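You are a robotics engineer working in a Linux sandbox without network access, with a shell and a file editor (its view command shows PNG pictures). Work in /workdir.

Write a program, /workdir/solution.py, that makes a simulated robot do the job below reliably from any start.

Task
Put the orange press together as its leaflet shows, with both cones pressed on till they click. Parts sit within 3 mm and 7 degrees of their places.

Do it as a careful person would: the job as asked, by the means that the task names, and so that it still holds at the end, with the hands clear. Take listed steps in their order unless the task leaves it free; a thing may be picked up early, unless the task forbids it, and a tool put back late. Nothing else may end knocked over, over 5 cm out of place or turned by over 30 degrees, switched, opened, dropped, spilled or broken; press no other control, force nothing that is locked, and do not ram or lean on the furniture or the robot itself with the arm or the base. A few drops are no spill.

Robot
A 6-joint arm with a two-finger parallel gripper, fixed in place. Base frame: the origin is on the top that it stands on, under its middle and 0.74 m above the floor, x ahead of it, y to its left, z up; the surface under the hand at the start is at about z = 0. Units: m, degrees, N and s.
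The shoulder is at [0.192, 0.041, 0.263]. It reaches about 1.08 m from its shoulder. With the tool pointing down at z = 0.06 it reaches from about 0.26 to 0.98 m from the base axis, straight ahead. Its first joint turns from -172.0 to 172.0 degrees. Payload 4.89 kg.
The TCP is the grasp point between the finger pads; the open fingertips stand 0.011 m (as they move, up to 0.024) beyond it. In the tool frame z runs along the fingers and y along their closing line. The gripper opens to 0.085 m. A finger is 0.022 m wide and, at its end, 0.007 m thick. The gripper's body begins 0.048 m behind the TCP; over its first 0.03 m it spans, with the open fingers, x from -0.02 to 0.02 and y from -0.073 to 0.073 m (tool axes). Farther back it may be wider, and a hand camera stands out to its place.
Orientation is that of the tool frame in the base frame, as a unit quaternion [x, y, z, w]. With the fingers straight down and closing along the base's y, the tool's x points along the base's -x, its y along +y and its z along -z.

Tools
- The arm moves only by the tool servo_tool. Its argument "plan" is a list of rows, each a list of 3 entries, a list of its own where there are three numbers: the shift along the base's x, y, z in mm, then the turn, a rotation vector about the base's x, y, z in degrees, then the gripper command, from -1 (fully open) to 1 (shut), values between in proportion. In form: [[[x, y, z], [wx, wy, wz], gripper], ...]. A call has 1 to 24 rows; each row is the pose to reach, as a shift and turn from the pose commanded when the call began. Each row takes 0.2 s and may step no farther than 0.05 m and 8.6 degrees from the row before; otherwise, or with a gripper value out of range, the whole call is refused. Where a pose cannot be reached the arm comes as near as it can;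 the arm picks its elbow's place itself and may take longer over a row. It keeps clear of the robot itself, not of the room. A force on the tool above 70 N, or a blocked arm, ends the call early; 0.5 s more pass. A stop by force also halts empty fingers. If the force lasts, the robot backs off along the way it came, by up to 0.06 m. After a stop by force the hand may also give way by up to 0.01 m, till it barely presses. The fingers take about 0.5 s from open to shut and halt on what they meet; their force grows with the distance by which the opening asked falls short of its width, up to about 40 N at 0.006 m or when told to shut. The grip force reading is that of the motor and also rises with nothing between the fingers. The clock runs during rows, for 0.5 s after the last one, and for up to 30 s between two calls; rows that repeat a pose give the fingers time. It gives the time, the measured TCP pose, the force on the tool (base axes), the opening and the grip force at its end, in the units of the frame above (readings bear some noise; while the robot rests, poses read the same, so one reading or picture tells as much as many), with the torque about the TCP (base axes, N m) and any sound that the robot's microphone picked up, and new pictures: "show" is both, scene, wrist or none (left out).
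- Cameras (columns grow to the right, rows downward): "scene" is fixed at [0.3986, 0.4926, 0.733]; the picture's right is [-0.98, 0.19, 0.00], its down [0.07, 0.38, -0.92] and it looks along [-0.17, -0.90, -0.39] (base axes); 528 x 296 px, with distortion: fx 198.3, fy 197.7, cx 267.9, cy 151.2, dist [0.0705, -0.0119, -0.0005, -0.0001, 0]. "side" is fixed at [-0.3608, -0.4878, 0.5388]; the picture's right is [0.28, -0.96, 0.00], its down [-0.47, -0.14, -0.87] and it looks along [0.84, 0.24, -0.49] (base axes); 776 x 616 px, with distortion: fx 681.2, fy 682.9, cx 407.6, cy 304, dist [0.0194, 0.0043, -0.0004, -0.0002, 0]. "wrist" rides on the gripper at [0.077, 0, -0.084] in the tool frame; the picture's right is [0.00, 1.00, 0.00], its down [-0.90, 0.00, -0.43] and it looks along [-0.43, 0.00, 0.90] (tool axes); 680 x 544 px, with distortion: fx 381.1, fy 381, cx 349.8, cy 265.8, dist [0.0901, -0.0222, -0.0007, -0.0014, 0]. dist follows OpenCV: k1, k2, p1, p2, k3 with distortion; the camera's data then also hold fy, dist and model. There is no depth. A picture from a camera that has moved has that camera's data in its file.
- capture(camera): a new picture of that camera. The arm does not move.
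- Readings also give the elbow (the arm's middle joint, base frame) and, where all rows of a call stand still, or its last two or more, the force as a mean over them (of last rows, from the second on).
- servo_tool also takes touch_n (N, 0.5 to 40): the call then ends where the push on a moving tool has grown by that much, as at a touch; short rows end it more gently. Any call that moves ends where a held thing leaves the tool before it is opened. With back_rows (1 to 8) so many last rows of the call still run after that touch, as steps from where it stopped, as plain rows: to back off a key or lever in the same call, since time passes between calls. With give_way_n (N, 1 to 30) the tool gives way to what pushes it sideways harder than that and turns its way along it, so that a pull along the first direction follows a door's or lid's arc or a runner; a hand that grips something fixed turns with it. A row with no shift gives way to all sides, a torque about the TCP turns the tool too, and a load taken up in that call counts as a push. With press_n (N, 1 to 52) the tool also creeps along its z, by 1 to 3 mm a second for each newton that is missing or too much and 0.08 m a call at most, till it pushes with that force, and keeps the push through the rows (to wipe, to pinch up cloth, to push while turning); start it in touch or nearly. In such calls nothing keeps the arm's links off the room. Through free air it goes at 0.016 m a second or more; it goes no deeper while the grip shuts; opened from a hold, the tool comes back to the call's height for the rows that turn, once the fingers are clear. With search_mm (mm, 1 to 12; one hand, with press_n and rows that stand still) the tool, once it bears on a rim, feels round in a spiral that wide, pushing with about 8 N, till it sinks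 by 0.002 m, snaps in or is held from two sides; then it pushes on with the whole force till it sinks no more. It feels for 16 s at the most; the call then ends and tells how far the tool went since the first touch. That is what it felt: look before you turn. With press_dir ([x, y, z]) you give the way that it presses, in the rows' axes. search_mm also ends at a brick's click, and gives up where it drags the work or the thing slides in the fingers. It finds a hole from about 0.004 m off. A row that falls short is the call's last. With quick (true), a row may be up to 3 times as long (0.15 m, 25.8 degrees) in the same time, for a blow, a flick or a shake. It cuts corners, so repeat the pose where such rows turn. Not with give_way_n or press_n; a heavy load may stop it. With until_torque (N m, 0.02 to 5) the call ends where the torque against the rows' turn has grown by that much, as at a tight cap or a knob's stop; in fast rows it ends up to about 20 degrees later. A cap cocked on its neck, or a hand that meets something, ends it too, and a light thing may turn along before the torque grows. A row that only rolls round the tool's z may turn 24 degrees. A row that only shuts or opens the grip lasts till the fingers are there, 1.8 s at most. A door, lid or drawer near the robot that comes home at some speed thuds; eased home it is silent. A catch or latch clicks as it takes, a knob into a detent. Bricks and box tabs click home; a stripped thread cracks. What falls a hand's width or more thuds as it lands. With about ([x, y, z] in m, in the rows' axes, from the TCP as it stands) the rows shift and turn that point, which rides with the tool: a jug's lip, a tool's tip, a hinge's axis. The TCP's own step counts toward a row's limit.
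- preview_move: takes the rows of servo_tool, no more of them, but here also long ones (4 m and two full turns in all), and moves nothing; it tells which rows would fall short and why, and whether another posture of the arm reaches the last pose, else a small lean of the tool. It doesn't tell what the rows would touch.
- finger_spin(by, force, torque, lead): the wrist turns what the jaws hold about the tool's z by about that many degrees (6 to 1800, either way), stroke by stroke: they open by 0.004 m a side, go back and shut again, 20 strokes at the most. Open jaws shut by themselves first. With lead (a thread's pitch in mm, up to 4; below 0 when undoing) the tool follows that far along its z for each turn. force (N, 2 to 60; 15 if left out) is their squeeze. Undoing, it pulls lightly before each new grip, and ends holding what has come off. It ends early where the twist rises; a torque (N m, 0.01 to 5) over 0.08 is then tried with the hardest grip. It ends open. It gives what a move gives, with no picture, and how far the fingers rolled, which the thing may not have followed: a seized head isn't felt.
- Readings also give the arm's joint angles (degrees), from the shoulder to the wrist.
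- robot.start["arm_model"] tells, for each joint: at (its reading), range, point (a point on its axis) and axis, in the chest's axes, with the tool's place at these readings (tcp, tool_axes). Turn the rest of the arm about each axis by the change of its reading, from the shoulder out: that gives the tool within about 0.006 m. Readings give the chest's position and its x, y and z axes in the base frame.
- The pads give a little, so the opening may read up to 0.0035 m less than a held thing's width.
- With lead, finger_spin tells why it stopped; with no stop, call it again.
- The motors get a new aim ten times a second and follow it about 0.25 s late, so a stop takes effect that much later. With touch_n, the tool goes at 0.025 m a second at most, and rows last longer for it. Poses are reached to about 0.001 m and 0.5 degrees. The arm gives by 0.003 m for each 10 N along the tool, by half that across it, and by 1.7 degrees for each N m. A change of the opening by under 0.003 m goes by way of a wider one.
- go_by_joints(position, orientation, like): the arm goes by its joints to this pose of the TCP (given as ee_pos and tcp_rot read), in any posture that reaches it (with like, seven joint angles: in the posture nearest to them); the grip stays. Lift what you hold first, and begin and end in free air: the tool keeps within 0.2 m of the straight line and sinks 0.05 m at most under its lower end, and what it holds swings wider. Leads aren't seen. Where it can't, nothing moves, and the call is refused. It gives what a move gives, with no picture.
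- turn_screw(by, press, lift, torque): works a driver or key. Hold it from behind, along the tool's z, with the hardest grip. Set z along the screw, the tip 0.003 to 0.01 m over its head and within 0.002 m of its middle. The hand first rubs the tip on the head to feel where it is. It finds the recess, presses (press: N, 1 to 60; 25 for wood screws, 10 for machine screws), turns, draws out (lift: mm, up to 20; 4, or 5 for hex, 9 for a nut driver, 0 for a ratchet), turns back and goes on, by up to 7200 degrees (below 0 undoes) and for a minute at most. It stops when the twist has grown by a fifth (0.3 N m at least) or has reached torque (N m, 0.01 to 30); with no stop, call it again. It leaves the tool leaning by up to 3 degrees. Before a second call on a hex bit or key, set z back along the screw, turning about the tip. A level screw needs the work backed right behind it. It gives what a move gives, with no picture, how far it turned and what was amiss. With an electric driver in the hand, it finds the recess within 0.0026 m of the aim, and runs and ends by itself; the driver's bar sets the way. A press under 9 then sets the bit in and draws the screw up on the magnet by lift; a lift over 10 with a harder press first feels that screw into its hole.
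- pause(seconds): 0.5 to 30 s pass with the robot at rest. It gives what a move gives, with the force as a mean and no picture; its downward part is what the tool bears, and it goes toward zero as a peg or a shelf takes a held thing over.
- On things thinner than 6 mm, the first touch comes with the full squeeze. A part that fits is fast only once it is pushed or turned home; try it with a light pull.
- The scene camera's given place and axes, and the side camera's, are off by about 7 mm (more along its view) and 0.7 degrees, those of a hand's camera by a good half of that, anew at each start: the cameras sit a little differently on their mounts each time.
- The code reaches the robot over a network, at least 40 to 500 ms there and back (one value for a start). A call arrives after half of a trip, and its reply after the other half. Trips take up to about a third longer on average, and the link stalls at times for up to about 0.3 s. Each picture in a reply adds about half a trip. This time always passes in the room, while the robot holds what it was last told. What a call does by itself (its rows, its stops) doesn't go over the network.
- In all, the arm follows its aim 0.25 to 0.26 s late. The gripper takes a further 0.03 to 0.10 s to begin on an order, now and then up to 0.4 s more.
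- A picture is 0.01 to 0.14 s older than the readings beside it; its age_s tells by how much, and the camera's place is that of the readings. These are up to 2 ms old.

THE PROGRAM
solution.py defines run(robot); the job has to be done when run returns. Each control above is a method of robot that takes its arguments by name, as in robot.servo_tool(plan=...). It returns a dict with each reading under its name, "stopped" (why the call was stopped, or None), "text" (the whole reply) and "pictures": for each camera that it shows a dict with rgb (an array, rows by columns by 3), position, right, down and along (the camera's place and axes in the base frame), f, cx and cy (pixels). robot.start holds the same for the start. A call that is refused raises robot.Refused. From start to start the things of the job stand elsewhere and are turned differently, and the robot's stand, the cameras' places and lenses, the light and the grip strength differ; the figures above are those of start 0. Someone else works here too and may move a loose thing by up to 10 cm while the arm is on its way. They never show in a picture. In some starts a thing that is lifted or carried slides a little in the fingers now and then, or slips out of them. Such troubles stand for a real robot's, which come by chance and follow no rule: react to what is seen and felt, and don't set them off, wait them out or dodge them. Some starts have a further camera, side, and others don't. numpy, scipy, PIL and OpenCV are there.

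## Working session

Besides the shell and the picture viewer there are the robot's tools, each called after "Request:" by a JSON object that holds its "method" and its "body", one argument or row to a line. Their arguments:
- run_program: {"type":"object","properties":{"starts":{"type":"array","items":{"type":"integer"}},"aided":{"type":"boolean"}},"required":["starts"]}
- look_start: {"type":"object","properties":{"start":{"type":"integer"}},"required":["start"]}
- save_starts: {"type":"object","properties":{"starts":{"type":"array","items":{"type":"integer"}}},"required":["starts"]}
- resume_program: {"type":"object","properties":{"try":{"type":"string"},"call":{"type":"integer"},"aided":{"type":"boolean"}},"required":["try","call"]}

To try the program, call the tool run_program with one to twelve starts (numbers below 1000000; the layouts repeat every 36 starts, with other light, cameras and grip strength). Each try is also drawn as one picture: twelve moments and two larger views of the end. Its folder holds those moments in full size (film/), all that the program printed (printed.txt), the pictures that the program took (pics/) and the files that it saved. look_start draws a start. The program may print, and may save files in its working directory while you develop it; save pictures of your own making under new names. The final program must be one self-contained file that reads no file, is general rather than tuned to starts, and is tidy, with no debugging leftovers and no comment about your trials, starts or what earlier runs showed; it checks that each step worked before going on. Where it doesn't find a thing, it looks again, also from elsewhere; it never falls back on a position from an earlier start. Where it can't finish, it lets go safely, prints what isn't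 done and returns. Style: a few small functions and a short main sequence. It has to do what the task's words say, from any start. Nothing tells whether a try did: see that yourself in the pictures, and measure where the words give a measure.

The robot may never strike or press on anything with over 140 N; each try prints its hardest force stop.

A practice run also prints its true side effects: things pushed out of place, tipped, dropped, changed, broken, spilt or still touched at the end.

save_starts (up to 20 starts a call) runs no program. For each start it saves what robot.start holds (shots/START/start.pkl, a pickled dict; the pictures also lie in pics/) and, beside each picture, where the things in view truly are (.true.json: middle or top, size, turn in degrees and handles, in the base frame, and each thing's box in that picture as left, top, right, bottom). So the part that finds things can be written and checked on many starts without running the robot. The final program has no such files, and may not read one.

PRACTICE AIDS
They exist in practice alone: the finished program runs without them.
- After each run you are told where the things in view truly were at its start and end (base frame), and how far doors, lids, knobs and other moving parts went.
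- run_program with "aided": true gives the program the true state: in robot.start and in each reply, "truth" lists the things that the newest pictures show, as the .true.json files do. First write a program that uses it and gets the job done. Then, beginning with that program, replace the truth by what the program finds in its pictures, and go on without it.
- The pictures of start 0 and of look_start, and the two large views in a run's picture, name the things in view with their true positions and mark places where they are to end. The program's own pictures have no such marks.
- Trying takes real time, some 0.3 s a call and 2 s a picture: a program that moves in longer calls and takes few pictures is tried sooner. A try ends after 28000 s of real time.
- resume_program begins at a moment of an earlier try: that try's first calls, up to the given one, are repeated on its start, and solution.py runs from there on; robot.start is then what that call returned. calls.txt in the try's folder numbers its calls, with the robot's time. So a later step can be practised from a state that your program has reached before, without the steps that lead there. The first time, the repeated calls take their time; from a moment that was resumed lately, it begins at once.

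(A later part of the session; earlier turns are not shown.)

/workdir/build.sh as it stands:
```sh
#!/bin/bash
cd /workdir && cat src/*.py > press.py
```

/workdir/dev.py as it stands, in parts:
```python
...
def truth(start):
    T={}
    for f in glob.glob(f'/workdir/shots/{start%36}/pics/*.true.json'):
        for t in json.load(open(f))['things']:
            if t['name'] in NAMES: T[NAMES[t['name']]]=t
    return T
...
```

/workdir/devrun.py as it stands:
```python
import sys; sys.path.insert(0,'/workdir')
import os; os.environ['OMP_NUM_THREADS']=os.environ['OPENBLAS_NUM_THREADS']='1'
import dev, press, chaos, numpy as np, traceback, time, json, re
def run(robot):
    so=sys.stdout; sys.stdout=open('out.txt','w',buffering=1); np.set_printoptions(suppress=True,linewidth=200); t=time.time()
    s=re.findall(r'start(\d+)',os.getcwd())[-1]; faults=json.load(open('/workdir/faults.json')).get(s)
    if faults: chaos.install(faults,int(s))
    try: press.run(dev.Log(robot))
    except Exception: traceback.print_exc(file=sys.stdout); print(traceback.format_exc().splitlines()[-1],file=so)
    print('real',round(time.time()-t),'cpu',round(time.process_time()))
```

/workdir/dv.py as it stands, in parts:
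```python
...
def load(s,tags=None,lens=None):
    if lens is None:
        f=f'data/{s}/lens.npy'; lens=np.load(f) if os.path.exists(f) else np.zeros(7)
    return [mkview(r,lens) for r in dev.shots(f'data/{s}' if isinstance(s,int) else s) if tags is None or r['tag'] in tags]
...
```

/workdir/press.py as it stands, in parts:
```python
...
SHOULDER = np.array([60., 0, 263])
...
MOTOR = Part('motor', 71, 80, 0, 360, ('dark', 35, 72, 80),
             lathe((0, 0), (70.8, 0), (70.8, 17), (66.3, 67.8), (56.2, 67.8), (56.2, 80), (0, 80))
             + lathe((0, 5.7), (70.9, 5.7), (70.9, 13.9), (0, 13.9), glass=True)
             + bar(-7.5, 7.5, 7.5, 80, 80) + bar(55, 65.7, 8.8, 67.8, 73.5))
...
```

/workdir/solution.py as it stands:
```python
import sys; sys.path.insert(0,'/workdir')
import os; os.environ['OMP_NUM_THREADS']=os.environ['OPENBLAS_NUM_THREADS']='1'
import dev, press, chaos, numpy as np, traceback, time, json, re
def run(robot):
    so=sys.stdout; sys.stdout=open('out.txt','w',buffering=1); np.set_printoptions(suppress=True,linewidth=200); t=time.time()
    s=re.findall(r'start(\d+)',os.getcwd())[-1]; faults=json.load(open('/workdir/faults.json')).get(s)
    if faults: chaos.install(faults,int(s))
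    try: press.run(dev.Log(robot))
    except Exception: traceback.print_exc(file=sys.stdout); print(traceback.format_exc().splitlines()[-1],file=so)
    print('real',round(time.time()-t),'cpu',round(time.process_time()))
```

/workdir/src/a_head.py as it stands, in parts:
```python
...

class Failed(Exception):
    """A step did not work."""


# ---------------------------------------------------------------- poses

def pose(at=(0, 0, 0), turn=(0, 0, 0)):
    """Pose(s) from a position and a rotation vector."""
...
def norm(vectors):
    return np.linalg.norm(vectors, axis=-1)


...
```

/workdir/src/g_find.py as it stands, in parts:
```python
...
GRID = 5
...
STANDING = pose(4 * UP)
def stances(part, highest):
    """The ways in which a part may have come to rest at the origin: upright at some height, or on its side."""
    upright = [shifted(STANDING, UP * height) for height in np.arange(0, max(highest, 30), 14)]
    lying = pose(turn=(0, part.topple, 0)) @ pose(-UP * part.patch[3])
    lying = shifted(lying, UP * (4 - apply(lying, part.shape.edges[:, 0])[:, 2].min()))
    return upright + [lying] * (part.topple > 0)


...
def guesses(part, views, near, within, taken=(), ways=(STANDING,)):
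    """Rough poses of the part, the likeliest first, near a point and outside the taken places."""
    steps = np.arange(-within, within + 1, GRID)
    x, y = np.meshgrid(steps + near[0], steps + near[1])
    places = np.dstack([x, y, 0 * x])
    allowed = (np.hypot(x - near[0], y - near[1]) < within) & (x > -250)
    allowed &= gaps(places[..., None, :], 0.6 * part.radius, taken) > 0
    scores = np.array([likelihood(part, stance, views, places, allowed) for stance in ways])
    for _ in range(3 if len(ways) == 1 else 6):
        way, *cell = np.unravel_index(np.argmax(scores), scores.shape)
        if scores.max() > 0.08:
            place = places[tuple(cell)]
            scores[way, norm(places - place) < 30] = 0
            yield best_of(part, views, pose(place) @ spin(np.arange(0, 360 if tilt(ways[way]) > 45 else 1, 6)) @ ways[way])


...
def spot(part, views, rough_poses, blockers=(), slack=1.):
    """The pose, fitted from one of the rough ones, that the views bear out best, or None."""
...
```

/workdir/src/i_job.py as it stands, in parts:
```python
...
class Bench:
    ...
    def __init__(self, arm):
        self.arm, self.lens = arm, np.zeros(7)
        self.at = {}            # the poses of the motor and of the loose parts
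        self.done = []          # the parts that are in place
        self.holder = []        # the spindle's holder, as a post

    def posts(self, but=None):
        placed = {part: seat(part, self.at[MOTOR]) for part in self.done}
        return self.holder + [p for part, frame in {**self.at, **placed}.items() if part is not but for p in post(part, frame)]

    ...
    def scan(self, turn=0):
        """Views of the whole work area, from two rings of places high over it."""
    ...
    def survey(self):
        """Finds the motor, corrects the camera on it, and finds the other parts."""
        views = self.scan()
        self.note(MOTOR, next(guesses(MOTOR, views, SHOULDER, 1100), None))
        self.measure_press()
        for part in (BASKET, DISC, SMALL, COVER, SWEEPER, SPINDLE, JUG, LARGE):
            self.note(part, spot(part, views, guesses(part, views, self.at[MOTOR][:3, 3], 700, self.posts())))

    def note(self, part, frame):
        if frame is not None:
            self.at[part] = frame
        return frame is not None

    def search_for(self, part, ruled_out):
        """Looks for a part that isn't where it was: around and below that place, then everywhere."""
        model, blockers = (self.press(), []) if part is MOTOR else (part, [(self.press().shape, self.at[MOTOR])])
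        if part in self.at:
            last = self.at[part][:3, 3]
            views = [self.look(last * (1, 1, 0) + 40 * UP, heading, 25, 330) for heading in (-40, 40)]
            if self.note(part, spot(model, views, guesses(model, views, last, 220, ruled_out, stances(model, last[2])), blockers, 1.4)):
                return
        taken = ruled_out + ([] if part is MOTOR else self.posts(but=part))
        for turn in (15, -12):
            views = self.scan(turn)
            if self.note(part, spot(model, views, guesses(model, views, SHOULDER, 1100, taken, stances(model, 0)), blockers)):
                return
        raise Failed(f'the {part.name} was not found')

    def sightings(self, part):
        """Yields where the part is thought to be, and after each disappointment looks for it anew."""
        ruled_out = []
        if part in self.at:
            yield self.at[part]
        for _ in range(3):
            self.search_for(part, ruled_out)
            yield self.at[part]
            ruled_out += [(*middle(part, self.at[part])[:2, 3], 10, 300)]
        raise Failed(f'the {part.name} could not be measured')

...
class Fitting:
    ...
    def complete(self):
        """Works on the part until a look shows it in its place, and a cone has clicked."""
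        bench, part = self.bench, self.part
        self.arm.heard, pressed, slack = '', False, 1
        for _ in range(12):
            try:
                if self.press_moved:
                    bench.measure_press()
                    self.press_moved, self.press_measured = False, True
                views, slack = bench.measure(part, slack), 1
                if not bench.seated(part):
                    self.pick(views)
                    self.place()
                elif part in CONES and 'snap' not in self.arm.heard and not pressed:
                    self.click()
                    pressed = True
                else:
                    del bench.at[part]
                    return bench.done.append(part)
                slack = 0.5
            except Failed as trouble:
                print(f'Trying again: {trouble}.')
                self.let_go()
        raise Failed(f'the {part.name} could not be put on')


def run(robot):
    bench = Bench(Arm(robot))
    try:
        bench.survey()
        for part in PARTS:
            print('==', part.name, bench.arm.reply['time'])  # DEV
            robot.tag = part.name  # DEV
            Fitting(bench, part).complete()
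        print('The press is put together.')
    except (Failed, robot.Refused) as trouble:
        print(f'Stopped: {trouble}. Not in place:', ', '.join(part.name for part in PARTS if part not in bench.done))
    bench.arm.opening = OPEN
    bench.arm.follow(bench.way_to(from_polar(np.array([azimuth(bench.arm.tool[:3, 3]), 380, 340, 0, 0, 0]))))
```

```bash
cd /workdir && cat src/c_shape.py src/d_parts.py src/e_view.py src/f_fit.py
```

```text
# ---------------------------------------------------------------- shapes

SMOOTH, CREASE, GLASS = range(3)


class Shape:
    """Edge samples (point, tangent, the normals of the two faces), their kinds, and the solids that hide them."""

    def __init__(self, edges, kinds, sections=(), boxes=()):
        self.edges, self.kinds, self.sections, self.boxes = edges, kinds, list(sections), list(boxes)

    def __add__(self, other):
        return Shape(np.vstack([self.edges, other.edges]), np.r_[self.kinds, other.kinds],
                     self.sections + other.sections, self.boxes + other.boxes)

    def moved(self, frame):
        edges = self.edges @ frame[:3, :3].T
        edges[:, 0] += frame[:3, 3]
        return Shape(edges, self.kinds, [s + (0, frame[2, 3]) for s in self.sections],
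                     [(frame @ centre, half) for centre, half in self.boxes])

    def ring_of(self, count):
        return reduce(add, [self.moved(spin(360 * k / count)) for k in range(count)])

    @cached_property
    def section(self):
        cut = np.zeros((1000, 320), np.uint8)
        for outline in self.sections:
            cv2.fillPoly(cut, [np.round(4 * outline).astype(np.int32)], 1)
        return cv2.erode(np.pad(cut[1:-1], ((1, 1), (0, 0))), np.ones((5, 5), np.uint8))

    def hides(self, points, eye):
        rays = unit(eye - points)
        steps = np.arange(1.5, 170, 1.3, dtype=np.float32)
        x, y, z = points.T[..., None].astype(np.float32) + rays.T[..., None].astype(np.float32) * steps
        hit = cv2.remap(self.section, 4 * np.sqrt(x * x + y * y), 4 * z, cv2.INTER_NEAREST).any(1)
        for centre, half in self.boxes:
            start, way = apply(inv(centre), points), rays @ centre[:3, :3] + 1e-9
            a, b = (half - 0.3 - start) / way, (0.3 - half - start) / way
            hit |= np.maximum(np.minimum(a, b).max(1), 0) < np.maximum(a, b).min(1)
        return hit

    def outline(self, eye):
        """The edges seen from the eye: points, outward normals of their sight planes, weights, and which are glass."""
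        rays = eye - self.edges[:, 0]
        one, two = np.einsum('nk,nfk->fn', rays, self.edges[:, 2:])
        keep = (one * two < 0) | (self.kinds == GLASS) | ((self.kinds == CREASE) & (one > 0))
        (points, tangents, *faces), kinds, rays = self.edges[keep].transpose(1, 0, 2), self.kinds[keep], unit(rays[keep])
        across = np.cross(tangents, rays)
        outward = np.cross(rays, np.cross(sum(faces), rays))
        normals = np.where((kinds == SMOOTH)[:, None], outward, across * np.sign((across * outward).sum(1) + 1e-9)[:, None])
        weights = np.where((one * two < 0)[keep], 1, 0.4) * norm(across)
        seen = ~self.hides(points, eye)
        return points[seen], unit(normals[seen]), weights[seen], kinds[seen] == GLASS


def lathe(*profile, glass=False):
    """A body of revolution from its (radius, height) corners, listed up the outside."""
    corners = np.array(profile, float)
    ways = unit(np.diff(corners, axis=0))
    faces = np.c_[ways[:, 1], 0 * ways[:, 0], -ways[:, 0]]
    edges, kinds = [], []

    def sweep(samples, count, kind):
        turns = spin(np.arange(count) * 360 / count)[:, :3, :3]
        edges.append(np.einsum('aij,snj->sani', turns, np.array(samples, float)).reshape(-1, 4, 3))
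        kinds.append(np.full(len(edges[-1]), kind))

    for (r, z), before, after in zip(corners[1:], faces, faces[1:]):
        kind = SMOOTH if before @ after > 0.935 else GLASS if glass else CREASE
        sweep([[(r, 0, z), (0, 1, 0), before, after]], int(np.clip(2.5 * r, 16, 90)), kind)
    for a, b, way, face in zip(corners, corners[1:], ways, faces):
        if abs(way[1]) > 0.05:
            count = int(norm(b - a) / 2.5) + 1
            sides = [spin(angle)[:3, :3] @ face for angle in (-3, 3)]
            sweep([[(r, 0, z), (way[0], 0, way[1]), *sides] for r, z in np.linspace(a, b, 2 * count + 1)[1::2]], 60, SMOOTH)
    return Shape(np.vstack(edges), np.concatenate(kinds), [] if glass else [corners])


def bar(x0, x1, half_width, z0, z1):
    """A box along x."""
    centre, half = np.array([x0 + x1, 0, z0 + z1]) / 2, np.array([x1 - x0, 2 * half_width, z1 - z0]) / 2
    edges = []
    for axis, s, t in product(range(3), (-1, 1), (-1, 1)):
        along, one, two = np.roll(np.eye(3), -axis, 0) * [[1], [s], [t]]
        for k in np.linspace(-1, 1, 2 * round(half[axis] / 1.25) + 1)[1::2]:
            edges.append([centre + half * (k * along + one + two), along, one, two])
    return Shape(np.array(edges), np.full(len(edges), CREASE), boxes=[(pose(centre), half)] * int(z1 > z0))


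def pipe(radius, *path):
    """A round bar through (x, z) points."""
    pieces = []
    for a, b in zip(np.array(path, float), np.array(path[1:], float)):
        straight = lathe((radius, 0), (radius, norm(b - a)), glass=True)
        pieces.append(straight.moved(pose((a[0], 0, a[1]), (0, 90 - bearing(b - a), 0))))
    return reduce(add, pieces)


# ---------------------------------------------------------------- the parts

@dataclass(eq=False)
class Part:
    name: str
    radius: float
    height: float
    seat: float         # height of its underside in the finished press
    period: float       # the turn after which it looks the same; 0 if it is round
    patch: tuple        # a colour, the radii of a ring that has it and of one that hasn't, and their height
    shape: Shape
    bulk: tuple = ()    # cylinders (x, radius, top) that hold it, where one would be too coarse
    topple: float = 0   # the tilt at which it lies when it has fallen over


MOTOR = Part('motor', 71, 80, 0, 360, ('dark', 35, 72, 80),
             lathe((0, 0), (70.8, 0), (70.8, 17), (66.3, 67.8), (56.2, 67.8), (56.2, 80), (0, 80))
             + lathe((0, 5.7), (70.9, 5.7), (70.9, 13.9), (0, 13.9), glass=True)
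             + bar(-7.5, 7.5, 7.5, 80, 80) + bar(55, 65.7, 8.8, 67.8, 73.5))
JUG = Part('jug', 72, 72, 68, 360, ('pale', 40, 0, 16),
           lathe((58, 0), (64.2, 0), (64.8, 16.2), (18.1, 16.2), (18.1, 44.2), (13.6, 44.2), (13.6, 66), (10.3, 66), (10.3, 0))
           + lathe((64.8, 16.2), (71.1, 72), (67.2, 72), (61.4, 16.2), (50, 16.2), glass=True)
           + pipe(5.5, (68, 63), (90.5, 63), (99, 57), (99, 34), (90.5, 24.7), (66, 24.7)),
           bulk=((0, 72, 72), (88, 18, 69)))
SPINDLE = Part('spindle', 9, 96, 68, 90, ('dark', 2, 28, 60),
               lathe((0, 12), (8.3, 12), (8.3, 67.5), (4.4, 67.5), (4.4, 93), (3, 96), (0, 96)) + bar(-5.5, 5.5, 5.5, 67.5, 80),
               topple=90)
DISC = Part('pulp disc', 58, 21, 112, 30, ('green', 17, 0, 15),
            lathe((53.1, 0), (58.3, 0), (58.3, 3), (53.1, 3), (53.1, 0))
            + lathe((18.6, 0), (18.6, 20.8), (14.1, 20.8), (14.1, 0)) + bar(17, 54, 4.5, 0, 3).ring_of(12))
BASKET = Part('basket', 74, 39, 117, 0, ('orange', 66, 0, 27),
              lathe((55, 0), (59, 0), (64, 23.2), (73.9, 23.2), (73.9, 38.2), (69.8, 38.2), (69.8, 26.5), (62.7, 26.5),
                    (55.5, 3.2), (55, 3.2)) + lathe((27, 3.2), (19.8, 3.2), (19.8, 0), (27, 0)))
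SWEEPER = Part('sweeper', 52, 26, 124, 90, ('dark', 8, 60, 20),
               lathe((0, 12.3), (14, 12.3), (14, 26.3), (0, 26.3)) + bar(-6, 6, 6, 26.3, 26.3)
               + (bar(13, 30, 2.4, 11.3, 16.4) + bar(24.2, 52.2, 2, 0, 15.1)).ring_of(4))
SMALL = Part('small cone', 29, 41, 151, 0, ('yellow', 14, 0, 14),
             lathe((0, 0), (29.2, 0), (29.2, 2.3), (21.1, 2.3), (21.1, 14.6), (17.3, 24), (11.9, 32), (6.6, 38), (3, 40.8), (0, 41.5)),
             topple=119)
LARGE = Part('large cone', 29, 51, 154, 0, ('white', 14, 42, 22),
             lathe((0, 0), (29.2, 0), (29.2, 13.7), (25.8, 22), (20.1, 33), (12.4, 43), (7.4, 48.2), (3, 50.4), (0, 51)),
             topple=117)
COVER = Part('cover', 69, 89, 144, 0, ('orange', 4, 28, 80),
             lathe((0, 69), (12.4, 69), (12.4, 86.4), (10.9, 89), (0, 89))
             + lathe((60, 0), (68.8, 0), (68.8, 39.8), (47, 68.1), (13, 68.1), glass=True),
             bulk=((0, 69, 52), (0, 58, 69), (0, 13, 89)))
PARTS = [JUG, SPINDLE, DISC, BASKET, SWEEPER, SMALL, LARGE, COVER]
CONES = [SMALL, LARGE]


# ---------------------------------------------------------------- pictures

def sample(image, pixels):
    flat = pixels.reshape(-1, 2).astype(np.float32)
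    padded = np.pad(flat, ((0, -len(flat) % 512), (0, 0))).reshape(-1, 512, 2)
    values = cv2.remap(image, padded, None, cv2.INTER_LINEAR)
    return values.reshape((-1,) + image.shape[2:])[:len(flat)].reshape(pixels.shape[:-1] + image.shape[2:])


def blur(image, sigma):
    return cv2.GaussianBlur(image, (0, 0), sigma)


class View:
    """An undistorted wrist picture. lens is the camera's error: shift (3), turn (3) and focal length in per cent."""

    def __init__(self, picture, tool, width, lens):
        self.tool, self.lens, self.fields = tool, lens, {}
        axes = Rotation.from_matrix(np.array([picture['right'], picture['down'], picture['along']]).T)
        self.mount = pose(1000 * np.array(picture['position']), axes.as_rotvec(degrees=True))
        self.focal = np.array([picture['f'], picture.get('fy', picture['f'])])
        self.centre = np.array([picture['cx'], picture['cy']])
        matrix = np.vstack([np.c_[np.diag(self.focal), self.centre], UP])
        rgb = np.asarray(picture['rgb'], np.float32)
        maps = cv2.initUndistortRectifyMap(matrix, np.array(picture['dist'], float), None, matrix, rgb.shape[1::-1], cv2.CV_32F)
        rgb = cv2.remap(rgb, *maps, cv2.INTER_CUBIC, borderMode=cv2.BORDER_REPLICATE)
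        self.free = cv2.remap(np.ones(rgb.shape[:2], np.float32), *maps, cv2.INTER_NEAREST)
        self.mask_hand(width)
        self.free = cv2.erode(self.free, np.ones((7, 7), np.uint8), borderValue=0)
        grey = np.median(rgb[::4, ::4][self.free[::4, ::4] > 0], axis=0) + 1
        self.image = blur(np.maximum(rgb, 0) / grey + 0.12, 0.7)

    def mask_hand(self, width):
        tip, side = fingertip(width), width / 2
        blocks = [[(side, tip), (side + 7.5, tip), (side + 8, tip - 20), (side, tip - 38), (side + 14, tip - 38)],
                  [(side - 3, tip - 38), (side + 17, tip - 38), (72, -55), (5, -55)], [(0, -46), (72, -55), (0, -55)]]
        for (block, half), sign in product(zip(blocks, (11.5, 18, 20)), (-1, 1)):
            corners = np.array([(x, sign * y, z) for y, z in block for x in (-half, half)])
            hull = cv2.convexHull(self.project(apply(self.tool, corners)).astype(np.int32))
            cv2.fillConvexPoly(self.free, hull, 0)

    def camera(self, lens=None):
        lens = self.lens if lens is None else lens
        return self.mount @ pose(lens[:3], lens[3:6])

    def project(self, points, frame=np.eye(4), lens=None):
        lens = self.lens if lens is None else lens
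        seen = apply(inv(self.camera(lens)) @ frame, points)
        return seen[..., :2] / np.maximum(seen[..., 2:], 1) * self.focal * (1 + lens[6] / 100) + self.centre

    def edges(self, shape, frame, blockers=()):
        """The shape's visible edges: points in its frame, normals in the picture, weights, and which are glass."""
        local = inv(frame) @ self.camera()
        points, normals, weights, glass = shape.outline(local[:3, 3])
        keep = sample(self.free, self.project(points, frame)) > 0.99
        for other, place in blockers:
            keep &= ~other.hides(apply(inv(place) @ frame, points), (inv(place) @ self.camera())[:3, 3])
        return points[keep], unit(normals[keep] @ local[:3, :2]), weights[keep], glass[keep]

    def field(self, sigma):
        """Edge directions as doubled-angle vectors, spread over sigma pixels."""
        if 0 not in self.fields:
            dx, dy = (cv2.Sobel(np.log(self.image), -1, *order) / 8 for order in ((1, 0), (0, 1)))
            tensor = blur(np.dstack([(dx * dx - dy * dy).mean(2), 2 * (dx * dy).mean(2)]), 0.8)
            strength, angle = np.sqrt(norm(tensor)), np.arctan2(tensor[..., 1], tensor[..., 0]) / 2
            ridge = cv2.Canny(*[(strength * 1e4 * f(angle)).astype(np.int16) for f in (np.cos, np.sin)], 40, 60, L2gradient=True)
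            self.fields[0] = unit(tensor) * ((ridge > 0) * self.free * strength / (strength + 0.015))[..., None]
        if sigma not in self.fields:
            spread = blur(self.fields[0], sigma) * 2.5 * sigma
            self.fields[sigma] = (spread / np.maximum(norm(spread), 1)[..., None]).astype(np.float32)
        return self.fields[sigma]

    @cached_property
    def colours(self):
        red, green, blue = np.moveaxis(np.log(self.image), -1, 0)
        warm, vivid, light = red - green, green - blue, (red + green + blue) / 3
        plain = (np.abs(warm) < 0.28) & (vivid < 0.55)
        masks = dict(dark=plain & (light < -0.3), pale=plain & (light > -0.4), white=plain & (light > -0.1),
                     green=(warm < -0.25) & (vivid > 0.5), orange=(warm > 0.3) & (vivid > 0.4),
                     yellow=(np.abs(warm - 0.08) < 0.2) & (vivid > 0.7))
        return {name: mask.astype(np.uint8) for name, mask in masks.items()}

    def tinted(self, part, frames):
        """How far the part's patch has its colour and differs from what is around it, and the share in sight."""
        colour, inner, outer, height = part.patch
        circle = spin(np.arange(0, 360, 45))[:, :3, 0]
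        patch, around = (self.project(circle * radius + UP * height, frames) for radius in (inner, outer))
        free = sample(self.free, patch)
        tint = (sample(self.colours[colour], patch) * free).sum(-1) / (free.sum(-1) + 0.01)
        if outer:
            contrast = norm(np.log((sample(self.image, around) + 1e-3) / (np.median(sample(self.image, patch), -2, keepdims=True) + 1e-3)))
            tint = tint * np.clip(1.4 * np.clip(contrast / (0.2 if colour == 'white' else 0.7), 0, 1).mean(-1) - 0.3, 0, 1)
        return tint, free.mean(-1)

    def match(self, pixels, normals, sigma):
        """How well edges with these normals lie at these pixels, from -1 to 1."""
        x, y = np.moveaxis(normals, -1, 0)
        values = sample(self.field(sigma), pixels)
        return values[..., 0] * (x * x - y * y) + values[..., 1] * 2 * x * y

    def nearest_edges(self, pixels, normals, reach):
        """Offsets along the normals to the best edges within reach, and their strengths."""
        along = np.arange(-reach - 1, reach + 1.1, 0.5)
        line = pixels[:, None] + along[:, None] * normals[:, None]
        profile = sum(sample(self.image, line + k * normals[:, None, ::-1] * (1, -1)) for k in (-1, 0, 1)) / 3
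        slope = norm(profile[:, 2:] - profile[:, :-2]) / profile.mean((1, 2))[:, None].clip(0.1)
        a, b, c = slope[:, :-2], slope[:, 1:-1], slope[:, 2:]
        peaks = b * ((b >= a) & (b > c))
        best = np.arange(len(b)), np.argmax(np.sqrt(peaks) * np.exp(-(along[2:-2] / reach) ** 2), 1)
        fine = np.clip((a - c)[best] / np.minimum((a - 2 * b + c)[best], -1e-9), -1, 1)
        return along[2:-2][best[1]] + fine / 4, peaks[best]


# ---------------------------------------------------------------- fitting shapes to pictures

def nudged(frame, pivot, change):
    return pivot @ pose(change[..., :3], change[..., 3:6]) @ inv(pivot) @ frame


def search(shape, views, frame, pivot, spread, blockers=(), sigmas=(6, 4, 4, 2.5, 2.5, 1.5)):
    """A shrinking random search for the pose at which the shape's edges match best."""
    random = np.random.default_rng(0)
    mean, scatter = np.zeros(6), np.diag(np.square(spread))
    for sigma in sigmas:
        edges = [(view, *view.edges(shape, nudged(frame, pivot, mean), blockers)) for view in views]
        for _ in range(2):
            changes = np.vstack([mean, random.multivariate_normal(mean, scatter, 300)])
            frames, score, total = nudged(frame, pivot, changes), 0, 1
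            for view, points, normals, weights, _ in edges:
                some = random.permutation(len(points))[:150]
                if len(some):
                    score = score + view.match(view.project(points[some], frames), normals[some], sigma) @ weights[some]
                    total += weights[some].sum()
            score = score / total - 0.004 * norm(changes / np.maximum(spread, 1e-6)) ** 2
            best = changes[np.argsort(-score)[:25]]
            mean, scatter = best[:12].mean(0), 0.75 * np.cov(best.T) + 0.25 * scatter
    return nudged(frame, pivot, mean)


def refine(shape, views, frame, pivot, spread, blockers=(), start=None, lens_spread=np.zeros(7), reaches=(4, 3, 2, 2)):
    """Least squares on the edges, tied to frame by spread; with lens_spread it also corrects the views' lens."""
    lens, scale = views[0].lens, np.r_[spread, lens_spread]
    loose = np.flatnonzero(scale)
    first = np.eye(4) if start is None else inv(pivot) @ start @ inv(frame) @ pivot
    values = np.r_[first[:3, 3], rotvec(first), lens]
    for reach in reaches:
        now, pairs = nudged(frame, pivot, values), []
        for view in views:
            points, normals, weights, _ = view.edges(shape, now, blockers)
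            if len(points):
                pixels = view.project(points, now)
                offsets, strengths = view.nearest_edges(pixels, normals, reach)
                pairs.append((view, points, normals, pixels + offsets[:, None] * normals, weights * strengths / (strengths + 0.06)))
        if not pairs:
            break

        def misses(v):
            at = nudged(frame, pivot, v)
            return np.concatenate([((view.project(p, at, v[6:]) - q) * n).sum(1) for view, p, n, q, _ in pairs])

        for _ in range(3):
            miss = misses(values)
            slopes = np.array([misses(values + 0.01 * np.eye(13)[k]) - miss for k in loose]) * 100
            trust = np.concatenate([pair[-1] for pair in pairs]) / (1 + (miss * 4 / reach) ** 2) * 0.5
            tie = scale[loose] ** -2.
            values[loose] -= np.linalg.solve((slopes * trust) @ slopes.T + np.diag(tie), slopes @ (trust * miss) + tie * values[loose])
        lens[:] = values[6:]
    return nudged(frame, pivot, values)


def agreement(shape, views, frame, blockers=()):
    """The share of the shape's visible edges that the pictures show."""
    found, total = 0, 10
    for view in views:
        points, normals, weights, _ = view.edges(shape, frame, blockers)
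        if len(points):
            found += np.clip(view.match(view.project(points, frame), normals, 1), 0, None) @ weights
            total += weights.sum()
    return found / total
```

```bash
cd /workdir && cat dev.py chaos.py faults.json brief.py slips.py tr.py show.sh; ls runs | tail -20; ls shots | head -50; nproc; df -h . | tail -1
```

```text
"""Development helpers: logging wrapper and loaders."""
import os, pickle, json, glob, time
import numpy as np, cv2
NAMES={'press motor':'motor','juice jug':'jug','drive spindle':'spindle','pulp disc':'disc','strainer basket':'basket','pulp sweeper':'sweeper','small cone':'small','large cone':'large','dust cover':'cover'}
def truth(start):
    T={}
    for f in glob.glob(f'/workdir/shots/{start%36}/pics/*.true.json'):
        for t in json.load(open(f))['things']:
            if t['name'] in NAMES: T[NAMES[t['name']]]=t
    return T
def which(robot):
    p=np.array(robot.start['ee_pos']); j=robot.start['pictures']['scene']['position']
    return p,j
class Log:
    def __init__(s,robot,dir='log'):
        s.r=robot; s.start=robot.start; s.Refused=robot.Refused; s.dir=dir; os.makedirs(dir,exist_ok=True); s.n=0; s.tag=''
        s.f=open(dir+'/calls.pkl','wb'); s.keep('start',{},robot.start)
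    def keep(s,name,k,rep):
        r={a:b for a,b in rep.items() if a!='pictures'}; r['pictures']={}
        p=(rep.get('pictures') or {}).get('wrist')
        if p is not None:
            cv2.imwrite(f'{s.dir}/v{s.n:03d}.png',p['rgb'][:,:,::-1]); r['pictures']['wrist']={a:b for a,b in p.items() if a!='rgb'}
        pickle.dump((s.n,name,k,r,s.tag),s.f); s.f.flush(); s.n+=1
    def __getattr__(s,name):
        f=getattr(s.r,name)
        def g(**k):
            rep=f(**k); s.keep(name,k,rep); return rep
        return g
def calls(dir):
    out=[]
    with open(dir+'/calls.pkl','rb') as f:
        while True:
            try: out.append(pickle.load(f))
            except EOFError: break
    return out
def shots(dir):
    out=[]
    for n,name,k,r,tag in calls(dir):
        if 'wrist' in r['pictures']:
            r['pictures']['wrist']['rgb']=cv2.imread(f'{dir}/v{n:03d}.png')[:,:,::-1].copy(); r['n']=n; r['tag']=tag; out.append(r)
    return out
"""Practice only: injects faults into press.Fitting."""
import numpy as np, press
from press import *
def install(faults, seed):
    rng=np.random.default_rng(seed); F=press.Fitting; place,seating=F.place,F.seating
    def drop(s):
        s.arm.grip(s.grip.width+14); s.arm.move(s.arm.straight(shifted(hover(s.part,s.arm.tool),UP*15),10)) if s.low else None; s.arm.grip(0) if not s.low else None
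        if s.low: s.arm.grip(0)
    def myplace(s):
        todo=faults.get(s.part.name,[]); f=todo.pop(0) if todo else None; arm=s.arm; s.err=np.zeros(3); s.low=False
        if f: print('FAULT',f)
        if f=='topple':
            s.low=True
            d=rng.uniform(0,360); t=arm.tool
            best=None
            for k in range(200):
                at=t[:3,3]*(1,1,0)+np.r_[rng.uniform(-70,70,2),(135 if s.part is SPINDLE else 85)]
                ang=rng.choice([-1,1])*(25 if s.part is SPINDLE else 75)
                g=pose(at)@spin(rng.uniform(-60,60))@pose(turn=rotvec(t))@pose(turn=(0,ang,0))
                c=clearance(g,np.vstack([hand_balls(60),load_balls(s.part,s.held)]),s.bench.posts())
                c=min(c,25)-0.05*norm(posture(g)[0][-1][:2]-(450,-200))
                if reachable(g) and (best is None or c>best[0]): best=c,g
            print('room',best[0]); s.carry(best[1]); drop(s)
        if f=='late':
            tool,clear=s.seating(False); a=rng.uniform(0,6.3); r=rng.uniform(8,45); print('off',round(r))
            s.carry(shifted(tool,UP*(clear+28)+r*np.array([np.cos(a),np.sin(a),0]))); drop(s)
        if f=='high':
            tool,clear=s.seating(False); s.carry(shifted(tool,UP*(clear+28))); arm.settle(shifted(tool,UP*(clear+10))); arm.feel(shifted(tool,UP*12),2,2); drop(s)
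        if f=='press':
            a=rng.uniform(0,6.3); r=rng.uniform(20,70); print('off',round(r)); m=s.bench.at[MOTOR]
            s.bench.at[MOTOR]=shifted(m@spin(rng.uniform(-20,20)),r*np.array([np.cos(a),np.sin(a),0]))
        if isinstance(f,(int,float)):
            a=rng.uniform(0,6.3); s.err=f*np.array([np.cos(a),np.sin(a),0])
        return place(s)
    def myseating(s,steady):
        t,c=seating(s,steady); return shifted(t,getattr(s,'err',0*UP)),c
    F.place,F.seating=myplace,myseating
{"26": {"spindle":["topple"],"small cone":["topple"],"large cone":["topple"]},
 "24": {"jug":["press"],"pulp disc":["press"],"small cone":["high"],"large cone":["high"],"cover":["press"]},
 "28": {"spindle":["late"],"basket":["late"],"sweeper":["late"],"cover":["late"]},
 "30": {"small cone":["late"],"large cone":["late"],"cover":["late"]}}
import sys,re
for d in sys.argv[1:]:
    print('##',d)
    line=''
    for l in open(d+'/out.txt'):
        l=re.sub(r'np.float64','',l.strip()); l=re.sub(r'\s+',' ',l).replace('[ ','[').replace(' ]',']')
        if l.startswith('=='): print(line); line=l[3:8]+':'
        elif l.startswith('in hand'): line+=' H'+l[7:]
        elif l.startswith('Trying'): line+=' !!'+('SLIP' if 'left the tool' in l else l[14:])
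        elif l.startswith(('lowered','pressed')): line+=' '+l[0].upper()+re.sub(r'(\.\d)\d+',r'\1',l[7:])
        elif l.startswith('check'): line+=' C'+l[5:]
        elif l.startswith(('Stopped','Trace')): line+=' '+l
    print(line)
import sys,glob,dev,numpy as np
np.set_printoptions(suppress=True,precision=1,linewidth=200)
for d in sys.argv[1:]:
    C=dev.calls(d+'/log'); 
    for i,(n,name,k,r,tag) in enumerate(C):
        if r.get('stopped') and 'left the tool' in r['stopped']:
            j=i
            while not (C[j][3].get('width') and C[j-1][3].get('width') and C[j-1][3]['width']-C[j][3]['width']>0.012 and C[j][1]=='servo_tool' and len(C[j][2]['plan'])==1 and j<i): j-=1
            g=C[j][3]
            print(d,n,tag,'t since grip',round(r['time']-g['time'],1),'at',1000*np.array(r['ee_pos']),'grip at',1000*np.array(g['ee_pos']),'w',r['width'],r.get('heard'),[c[3].get('heard') for c in C[i+1:i+3]], r['stopped'][:20])
import sys,dev,numpy as np
np.set_printoptions(suppress=True,precision=1,linewidth=200)
C=dev.calls(sys.argv[1]+'/log')
for n,name,k,r,tag in C[int(sys.argv[2]):int(sys.argv[3])]:
    if name=='preview_move' or 'ee_pos' not in r: continue
    p=k.get('plan',[[[0,0,0],[0,0,0],0]])
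    print(n,tag,len(p),np.array(p[-1][0]),round(p[-1][2],2),{a:b for a,b in k.items() if a!='plan'},'t',r['time'],1000*np.array(r['ee_pos']),'F',np.array(r['wrist_force']),'M',r['moment'],'w',round(1000*r['width'],1),r['gripper_force'],r.get('heard') or '',(r['stopped'] or '')[:45])
#!/bin/bash
# show.sh dir pattern-start n
sed 's/np.float64//g; s/  */ /g; s/\[ /[/g; s/ \]/]/g; s/\(\.[0-9]\)[0-9]\{5,\}/\1/g; s/; the commanded pose.*//' $1/out.txt | grep -A${3:-1000} -m1 -E "${2:-.}" | cut -c1-170
016_start15
016_start16
016_start17
016_start19
016_start21
016_start6
016_start7
016_start8
017_start10
017_start11
017_start12
017_start7
018_start16
018_start22
018_start24
018_start25
019_start24
019_start26
019_start28
019_start30
0
1
10
11
12
13
14
15
16
17
18
19
2
20
21
22
23
24
25
26
27
28
29
3
30
31
32
33
34
35
4
5
6
7
8
9
2
/dev/vda        252G  4.5G   77G   6% /
```

View /workdir/start0/pics/000_side.png

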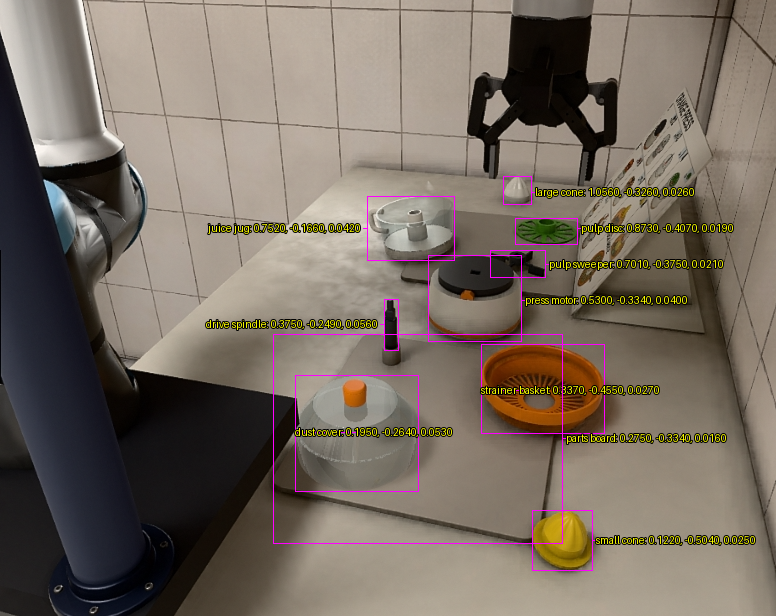

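```bash
cd /workdir && python3 - <<'E'
import json,glob,numpy as np,dev
np.set_printoptions(suppress=True,linewidth=200)
T={}
for f in glob.glob('shots/0/pics/*.true.json'):
    for t in json.load(open(f))['things']: T[(t['name'],tuple(t.get('middle',t.get('top'))))]=t
for t in T.values(): print({k:v for k,v in t.items() if k!='box'})
for s in range(36):
    T={}
    for f in glob.glob(f'shots/{s}/pics/*.true.json'):
        for t in json.load(open(f))['things']: T[(t['name'],tuple(t.get('middle',t.get('top'))))]=t
    P=dev.truth(s); m=1000*np.array(P['motor']['middle'][:2])
    B=[t for t in T.values() if t['name']=='parts board']; L=[t for t in T.values() if 'leaflet' in t['name']]
    a=np.radians(B[0]['turn']); a=(a+np.pi/4)%(np.pi/2)-np.pi/4; R=np.array([[np.cos(a),np.sin(a)],[-np.sin(a),np.cos(a)]])
    pts=np.array([R@(1000*np.array(t['middle'][:2])-m) for t in P.values()])
    print(s,m.round(),round(np.degrees(a)),'x',pts[:,0].min().round(),pts[:,0].max().round(),'y',pts[:,1].min().round(),pts[:,1].max().round(),'leaflet',[(R@(1000*np.array(t.get('middle',t.get('top'))[:2])-m)).round() for t in L])
E
```

```text
Traceback (most recent call last):
  File "<stdin>", line 5, in <module>
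TypeError: 'NoneType' object is not iterable
```

```bash
cd /workdir && python3 - <<'E'
import json,glob,numpy as np,dev
np.set_printoptions(suppress=True,linewidth=200)
def key(t): return (t['name'],str(t.get('middle',t.get('top'))))
T={}
for f in glob.glob('shots/0/pics/*.true.json'):
    for t in json.load(open(f))['things']: T[key(t)]=t
for t in T.values():
    if t['name'] not in dev.NAMES: print({k:v for k,v in t.items() if k!='box'})
E
```

```text
{'name': 'parts board', 'centre': [0.275, -0.334, 0.016], 'size': [0.32, 0.29, 0.032], 'yaw': 180.0, 'tilt': 0, 'foot_top_z': [0.0, 0.032]}
```

```bash
cd /workdir && python3 - <<'E'
import json,glob,numpy as np,dev
np.set_printoptions(suppress=True,linewidth=200)
def key(t): return (t['name'],str(t.get('middle',t.get('centre'))))
print(dev.truth(0)['motor'])
for s in range(36):
    T={}
    for f in glob.glob(f'shots/{s}/pics/*.true.json'):
        for t in json.load(open(f))['things']: T[key(t)]=t
    P=dev.truth(s); c=lambda t:1000*np.array((t.get('middle') or t.get('centre'))[:2])
    if 'motor' not in P: print(s,'no motor'); continue
    m=c(P['motor'])
    B=[t for t in T.values() if t['name']=='parts board']; L=[t for t in T.values() if t['name'] not in dev.NAMES and t['name']!='parts board']
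    a=np.radians(B[0]['yaw']); a=(a+np.pi/4)%(np.pi/2)-np.pi/4; R=np.array([[np.cos(a),np.sin(a)],[-np.sin(a),np.cos(a)]])
    pts=np.array([R@(c(t)-m) for t in P.values()])
    print(s,len(P),m.round(),round(np.degrees(a)),'x',pts[:,0].min().round(),pts[:,0].max().round(),'y',pts[:,1].min().round(),pts[:,1].max().round(),[(t['name'],(R@(c(t)-m)).round(),t['size']) for t in L])
E
```

```text
{'name': 'press motor', 'centre': [0.53, -0.334, 0.04], 'size': [0.142, 0.142, 0.08], 'yaw': 180.0, 'tilt': 0, 'foot_top_z': [0.0, 0.08], 'box': [195, 203, 226, 234]}
0 9 [ 530. -334.] 0 x -408.0 526.0 y -170.0 168.0 []Traceback (most recent call last):
  File "<stdin>", line 13, in <module>
IndexError: list index out of range
```

```bash
cd /workdir && python3 - <<'E'
import json,glob,numpy as np,dev
import matplotlib; matplotlib.use('Agg')
E
python3 - <<'E'
import sys; sys.path.insert(0,'/workdir')
import json,glob,numpy as np,dev,cv2
np.set_printoptions(suppress=True,linewidth=200)
im=np.full((6*170,6*230,3),255,np.uint8)
for s in range(36):
    P=dev.truth(s); c=lambda t:1000*np.array((t.get('middle') or t.get('centre'))[:2])
    ox,oy=(s%6)*230+40,(s//6)*170+50
    f=lambda p:(int(ox+p[0]*0.15),int(oy-p[1]*0.15))
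    cv2.rectangle(im,f((-100,225)),f((158,-225)),(200,200,200),-1)
    for k,t in P.items():
        cv2.circle(im,f(c(t)),int(t['size'][1]*500*0.15)+1,dict(motor=(0,0,0),jug=(255,150,0),spindle=(90,90,90),disc=(0,200,0),basket=(0,120,255),sweeper=(120,0,120),small=(0,220,220),large=(200,0,255),cover=(255,200,200))[k],-1)
    cv2.putText(im,str(s),(ox-30,oy-35),0,0.45,(0,0,0))
    cv2.rectangle(im,(ox-40,oy-50),(ox+190,oy+120),(0,0,0),1)
cv2.imwrite('/workdir/a.png',im)
E
```

```text
Traceback (most recent call last):
  File "<stdin>", line 2, in <module>
ModuleNotFoundError: No module named 'matplotlib'
```

View /workdir/a.png

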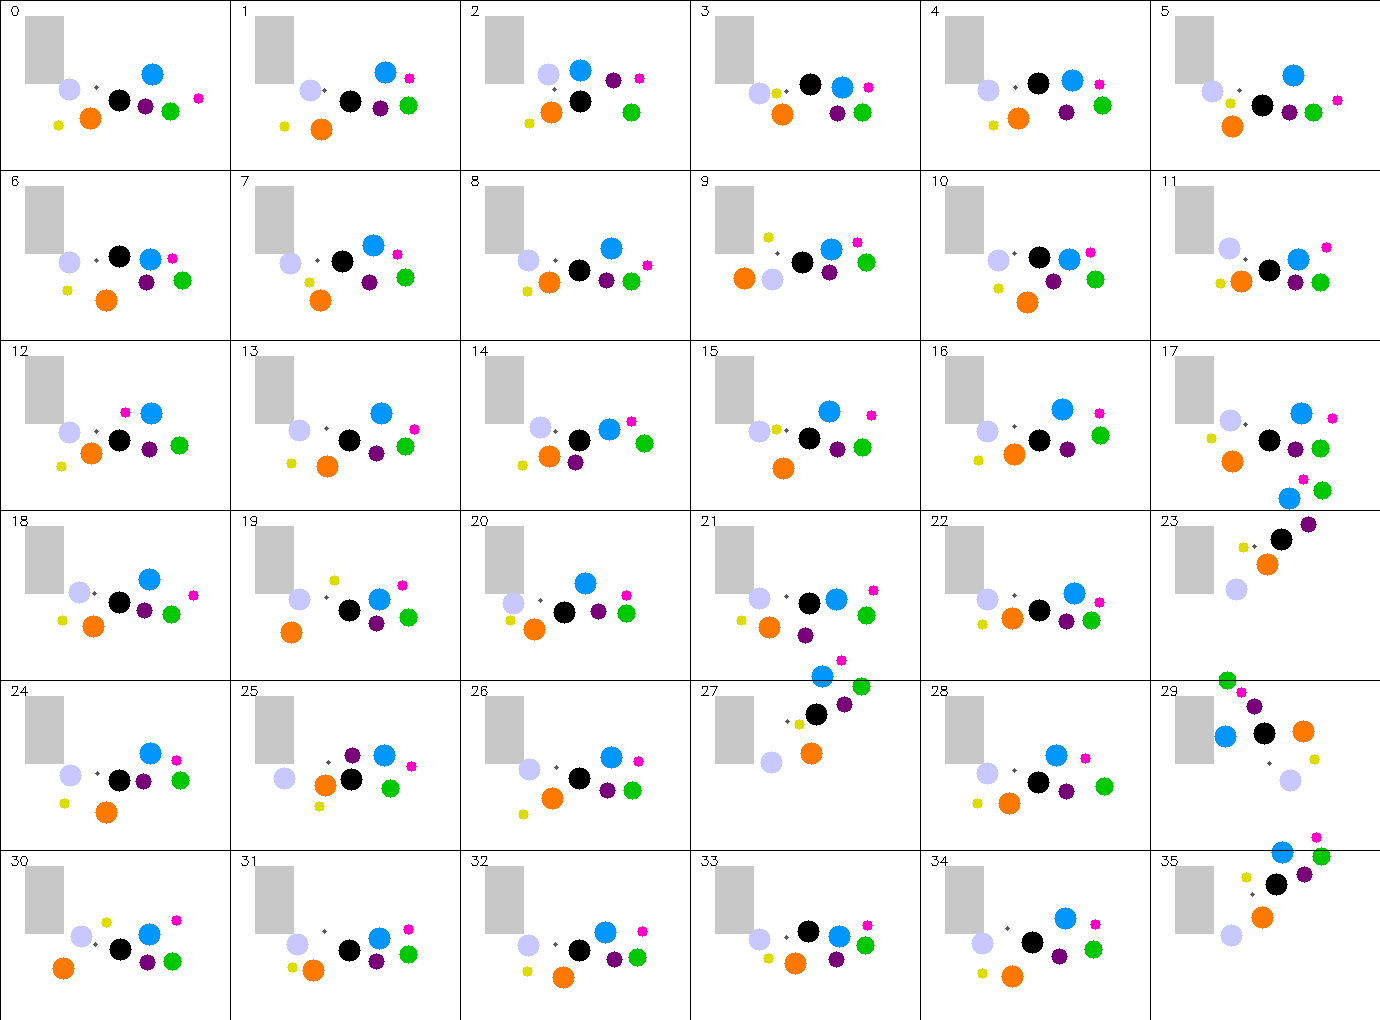

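```bash
cd /workdir && cp -r src old/src_v2 && python3 - <<'E'
import re
def sub(f,a,b):
    s=open(f).read(); assert s.count(a)==1,(f,a,s.count(a)); open(f,'w').write(s.replace(a,b))
sub('src/a_head.py','''class Failed(Exception):
    """A step did not work."""
''','''class Failed(Exception):
    """A step did not work; it may be tried again."""


class Stuck(Exception):
    """The job cannot go on."""
''')
sub('src/g_find.py','''    """Rough poses of the part, the likeliest first, near a point and outside the taken places."""
    steps = np.arange(-within, within + 1, GRID)
    x, y = np.meshgrid(steps + near[0], steps + near[1])
    places = np.dstack([x, y, 0 * x])
    allowed = (np.hypot(x - near[0], y - near[1]) < within) & (x > -250)
''','''    """Rough poses of the part, the likeliest first, near one of some points and outside the taken places."""
    near = np.atleast_2d(near)[:, :2]
    x, y = np.meshgrid(*(np.arange(a - within, b + within + 1, GRID) for a, b in zip(near.min(0), near.max(0))))
    places = np.dstack([x, y, 0 * x])
    allowed = (norm(places[..., None, :2] - near).min(-1) < within) & (x > -250)
''')
f='src/i_job.py'
sub(f,'''        self.holder = []        # the spindle's holder, as a post
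''','''        self.holder = []        # the spindle's holder, as a post
        self.stood = {}         # where things stood at first: the area that is known to be open
''')
sub(f,'''self.at[MOTOR][:3, 3], 700, self.posts())))
''','''self.at[MOTOR][:3, 3], 700, self.posts())))
        self.stood = {part: frame[:3, 3] for part, frame in self.at.items()}
''')
sub(f,'''        """Looks for a part that isn't where it was: around and below that place, then everywhere."""''','''        """Looks for a part that isn't where it was: around and below that place, then all over the work area."""''')
sub(f,'''        for turn in (15, -12):
            views = self.scan(turn)
            if self.note(part, spot(model, views, guesses(model, views, SHOULDER, 1100, taken, stances(model, 0)), blockers)):
                return
        raise Failed(f'the {part.name} was not found')
''','''        area, ways = ((list(self.stood.values()), 150), stances(model, 0)) if part in self.stood else ((SHOULDER, 1100), [STANDING])
        for turn in (15, -12):
            views = self.scan(turn)
            if self.note(part, spot(model, views, guesses(model, views, *area, taken, ways), blockers)):
                return
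        raise Stuck(f'the {part.name} was not found')
''')
sub(f,"raise Failed(f'the {part.name} could not be measured')","raise Stuck(f'the {part.name} could not be measured')")
sub(f,"raise Failed(f'the {part.name} could not be put on')","raise Stuck(f'the {part.name} could not be put on')")
sub(f,"except (Failed, robot.Refused) as trouble:","except (Failed, Stuck, robot.Refused) as trouble:")
E
./build.sh && echo '{}' > faults.json && cp devrun.py solution.py && python3 -c "import press"
```

```text
(no output)
```

Request:
{"method": "run_program", "body": {
  "starts": [59,63,65,71]
}}

```text
start 59: the program ran to its end; ended at 608 s after 321 calls; force stops 0; side effects: none; picture: runs/020_start59/film.png
truly, at the start (base frame, m): press motor middle [0.611, 0.139, 0.04], turned -135.0 degrees; juice jug middle [0.664, 0.413, 0.043], turned -32.0 degrees; drive spindle middle [0.429, 0.093, 0.056], turned -136.0 degrees; pulp disc middle [0.886, 0.465, 0.017], turned -92.0 degrees; strainer basket middle [0.517, -0.033, 0.027], turned -136.0 degrees; pulp sweeper middle [0.793, 0.235, 0.021], turned -150.0 degrees; dust cover middle [0.312, -0.194, 0.05], turned 148.0 degrees; small cone middle [0.354, 0.081, 0.029], turned -71.0 degrees; large cone middle [0.758, 0.537, 0.026], turned -12.0 degrees; parts board middle [0.417, -0.038, 0.016], turned -136.0 degrees
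truly, at the end (base frame, m): press motor middle [0.611, 0.139, 0.04], turned -135.0 degrees; juice jug middle [0.599, 0.126, 0.104], turned -136.0 degrees; drive spindle middle [0.611, 0.138, 0.116], turned -135.0 degrees; pulp disc middle [0.612, 0.139, 0.123], turned -106.0 degrees; strainer basket middle [0.611, 0.138, 0.136], turned -94.0 degrees; pulp sweeper middle [0.611, 0.138, 0.137], turned -135.0 degrees; dust cover middle [0.61, 0.139, 0.188], turned -168.0 degrees; small cone middle [0.611, 0.138, 0.171], turned -75.0 degrees; large cone middle [0.611, 0.138, 0.179], turned -27.0 degrees; parts board middle [0.417, -0.038, 0.016], turned -136.0 degrees

start 63: the program ran to its end; ended at 546 s after 286 calls; force stops 0; side effects: none; picture: runs/020_start63/film.png
truly, at the start (base frame, m): press motor middle [0.576, 0.103, 0.04], turned -135.0 degrees; juice jug middle [0.618, 0.354, 0.044], turned -101.0 degrees; drive spindle middle [0.38, 0.06, 0.056], turned -132.0 degrees; pulp disc middle [0.876, 0.291, 0.019], turned -135.0 degrees; strainer basket middle [0.543, -0.157, 0.024], turned -61.0 degrees; pulp sweeper middle [0.763, 0.17, 0.021], turned -115.0 degrees; dust cover middle [0.279, -0.217, 0.051], turned -9.0 degrees; small cone middle [0.46, 0.04, 0.029], turned -135.0 degrees; large cone middle [0.742, 0.465, 0.034], turned 47.0 degrees; parts board middle [0.375, -0.071, 0.016], turned -132.0 degrees
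truly, at the end (base frame, m): press motor middle [0.576, 0.103, 0.04], turned -135.0 degrees; juice jug middle [0.563, 0.091, 0.104], turned -135.0 degrees; drive spindle middle [0.575, 0.103, 0.116], turned -135.0 degrees; pulp disc middle [0.576, 0.104, 0.123], turned -135.0 degrees; strainer basket middle [0.576, 0.104, 0.136], turned -45.0 degrees; pulp sweeper middle [0.576, 0.103, 0.137], turned -135.0 degrees; dust cover middle [0.576, 0.104, 0.188], turned 36.0 degrees; small cone middle [0.575, 0.103, 0.171], turned -90.0 degrees; large cone middle [0.575, 0.103, 0.179], turned 32.0 degrees; parts board middle [0.375, -0.071, 0.016], turned -132.0 degrees

start 65: the program ran to its end; ended at 577 s after 296 calls; force stops 0; side effects: none; picture: runs/020_start65/film.png
truly, at the start (base frame, m): press motor middle [0.498, -0.025, 0.04], turned -45.0 degrees; juice jug middle [0.241, -0.044, 0.04], turned -143.0 degrees; drive spindle middle [0.533, -0.226, 0.056], turned -43.0 degrees; pulp disc middle [0.248, 0.332, 0.017], turned 137.0 degrees; strainer basket middle [0.756, -0.01, 0.019], turned -136.0 degrees; pulp sweeper middle [0.43, 0.155, 0.021], turned -28.0 degrees; dust cover middle [0.675, -0.338, 0.053], turned -43.0 degrees; small cone middle [0.834, -0.201, 0.029], turned -96.0 degrees; large cone middle [0.346, 0.246, 0.034], turned 74.0 degrees; parts board middle [0.664, -0.232, 0.016], turned -43.0 degrees
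truly, at the end (base frame, m): press motor middle [0.498, -0.025, 0.04], turned -45.0 degrees; juice jug middle [0.511, -0.038, 0.104], turned -44.0 degrees; drive spindle middle [0.497, -0.025, 0.116], turned -45.0 degrees; pulp disc middle [0.498, -0.025, 0.123], turned 75.0 degrees; strainer basket middle [0.499, -0.025, 0.137], turned -123.0 degrees; pulp sweeper middle [0.497, -0.025, 0.137], turned -45.0 degrees; dust cover middle [0.499, -0.025, 0.188], turned -28.0 degrees; small cone middle [0.497, -0.025, 0.171], turned -81.0 degrees; large cone middle [0.497, -0.025, 0.179], turned 29.0 degrees; parts board middle [0.316, 0.153, 0.004], turned -48.0 degrees; orange press leaflet middle [0.498, 0.312, 0.133], turned -48.0 degrees

start 71: the program ran to its end; ended at 535 s after 293 calls; force stops 0; side effects: none; picture: runs/020_start71/film.png
truly, at the start (base frame, m): press motor middle [0.576, 0.103, 0.04], turned -135.0 degrees; juice jug middle [0.617, 0.319, 0.044], turned -29.0 degrees; drive spindle middle [0.415, 0.039, 0.056], turned -135.0 degrees; pulp disc middle [0.876, 0.291, 0.019], turned -135.0 degrees; strainer basket middle [0.481, -0.114, 0.027], turned -107.0 degrees; pulp sweeper middle [0.763, 0.17, 0.021], turned -115.0 degrees; dust cover middle [0.277, -0.236, 0.05], turned -99.0 degrees; small cone middle [0.377, 0.148, 0.021], turned -43.0 degrees; large cone middle [0.843, 0.416, 0.034], turned 90.0 degrees; parts board middle [0.756, 0.284, 0.004], turned -135.0 degrees
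truly, at the end (base frame, m): press motor middle [0.576, 0.103, 0.04], turned -135.0 degrees; juice jug middle [0.562, 0.09, 0.104], turned -135.0 degrees; drive spindle middle [0.575, 0.103, 0.116], turned -135.0 degrees; pulp disc middle [0.575, 0.104, 0.123], turned -135.0 degrees; strainer basket middle [0.575, 0.103, 0.136], turned -93.0 degrees; pulp sweeper middle [0.576, 0.102, 0.137], turned -135.0 degrees; dust cover middle [0.576, 0.103, 0.188], turned -55.0 degrees; small cone middle [0.575, 0.103, 0.171], turned -58.0 degrees; large cone middle [0.575, 0.103, 0.179], turned 75.0 degrees; parts board middle [0.405, -0.091, 0.016], turned -135.0 degrees
```

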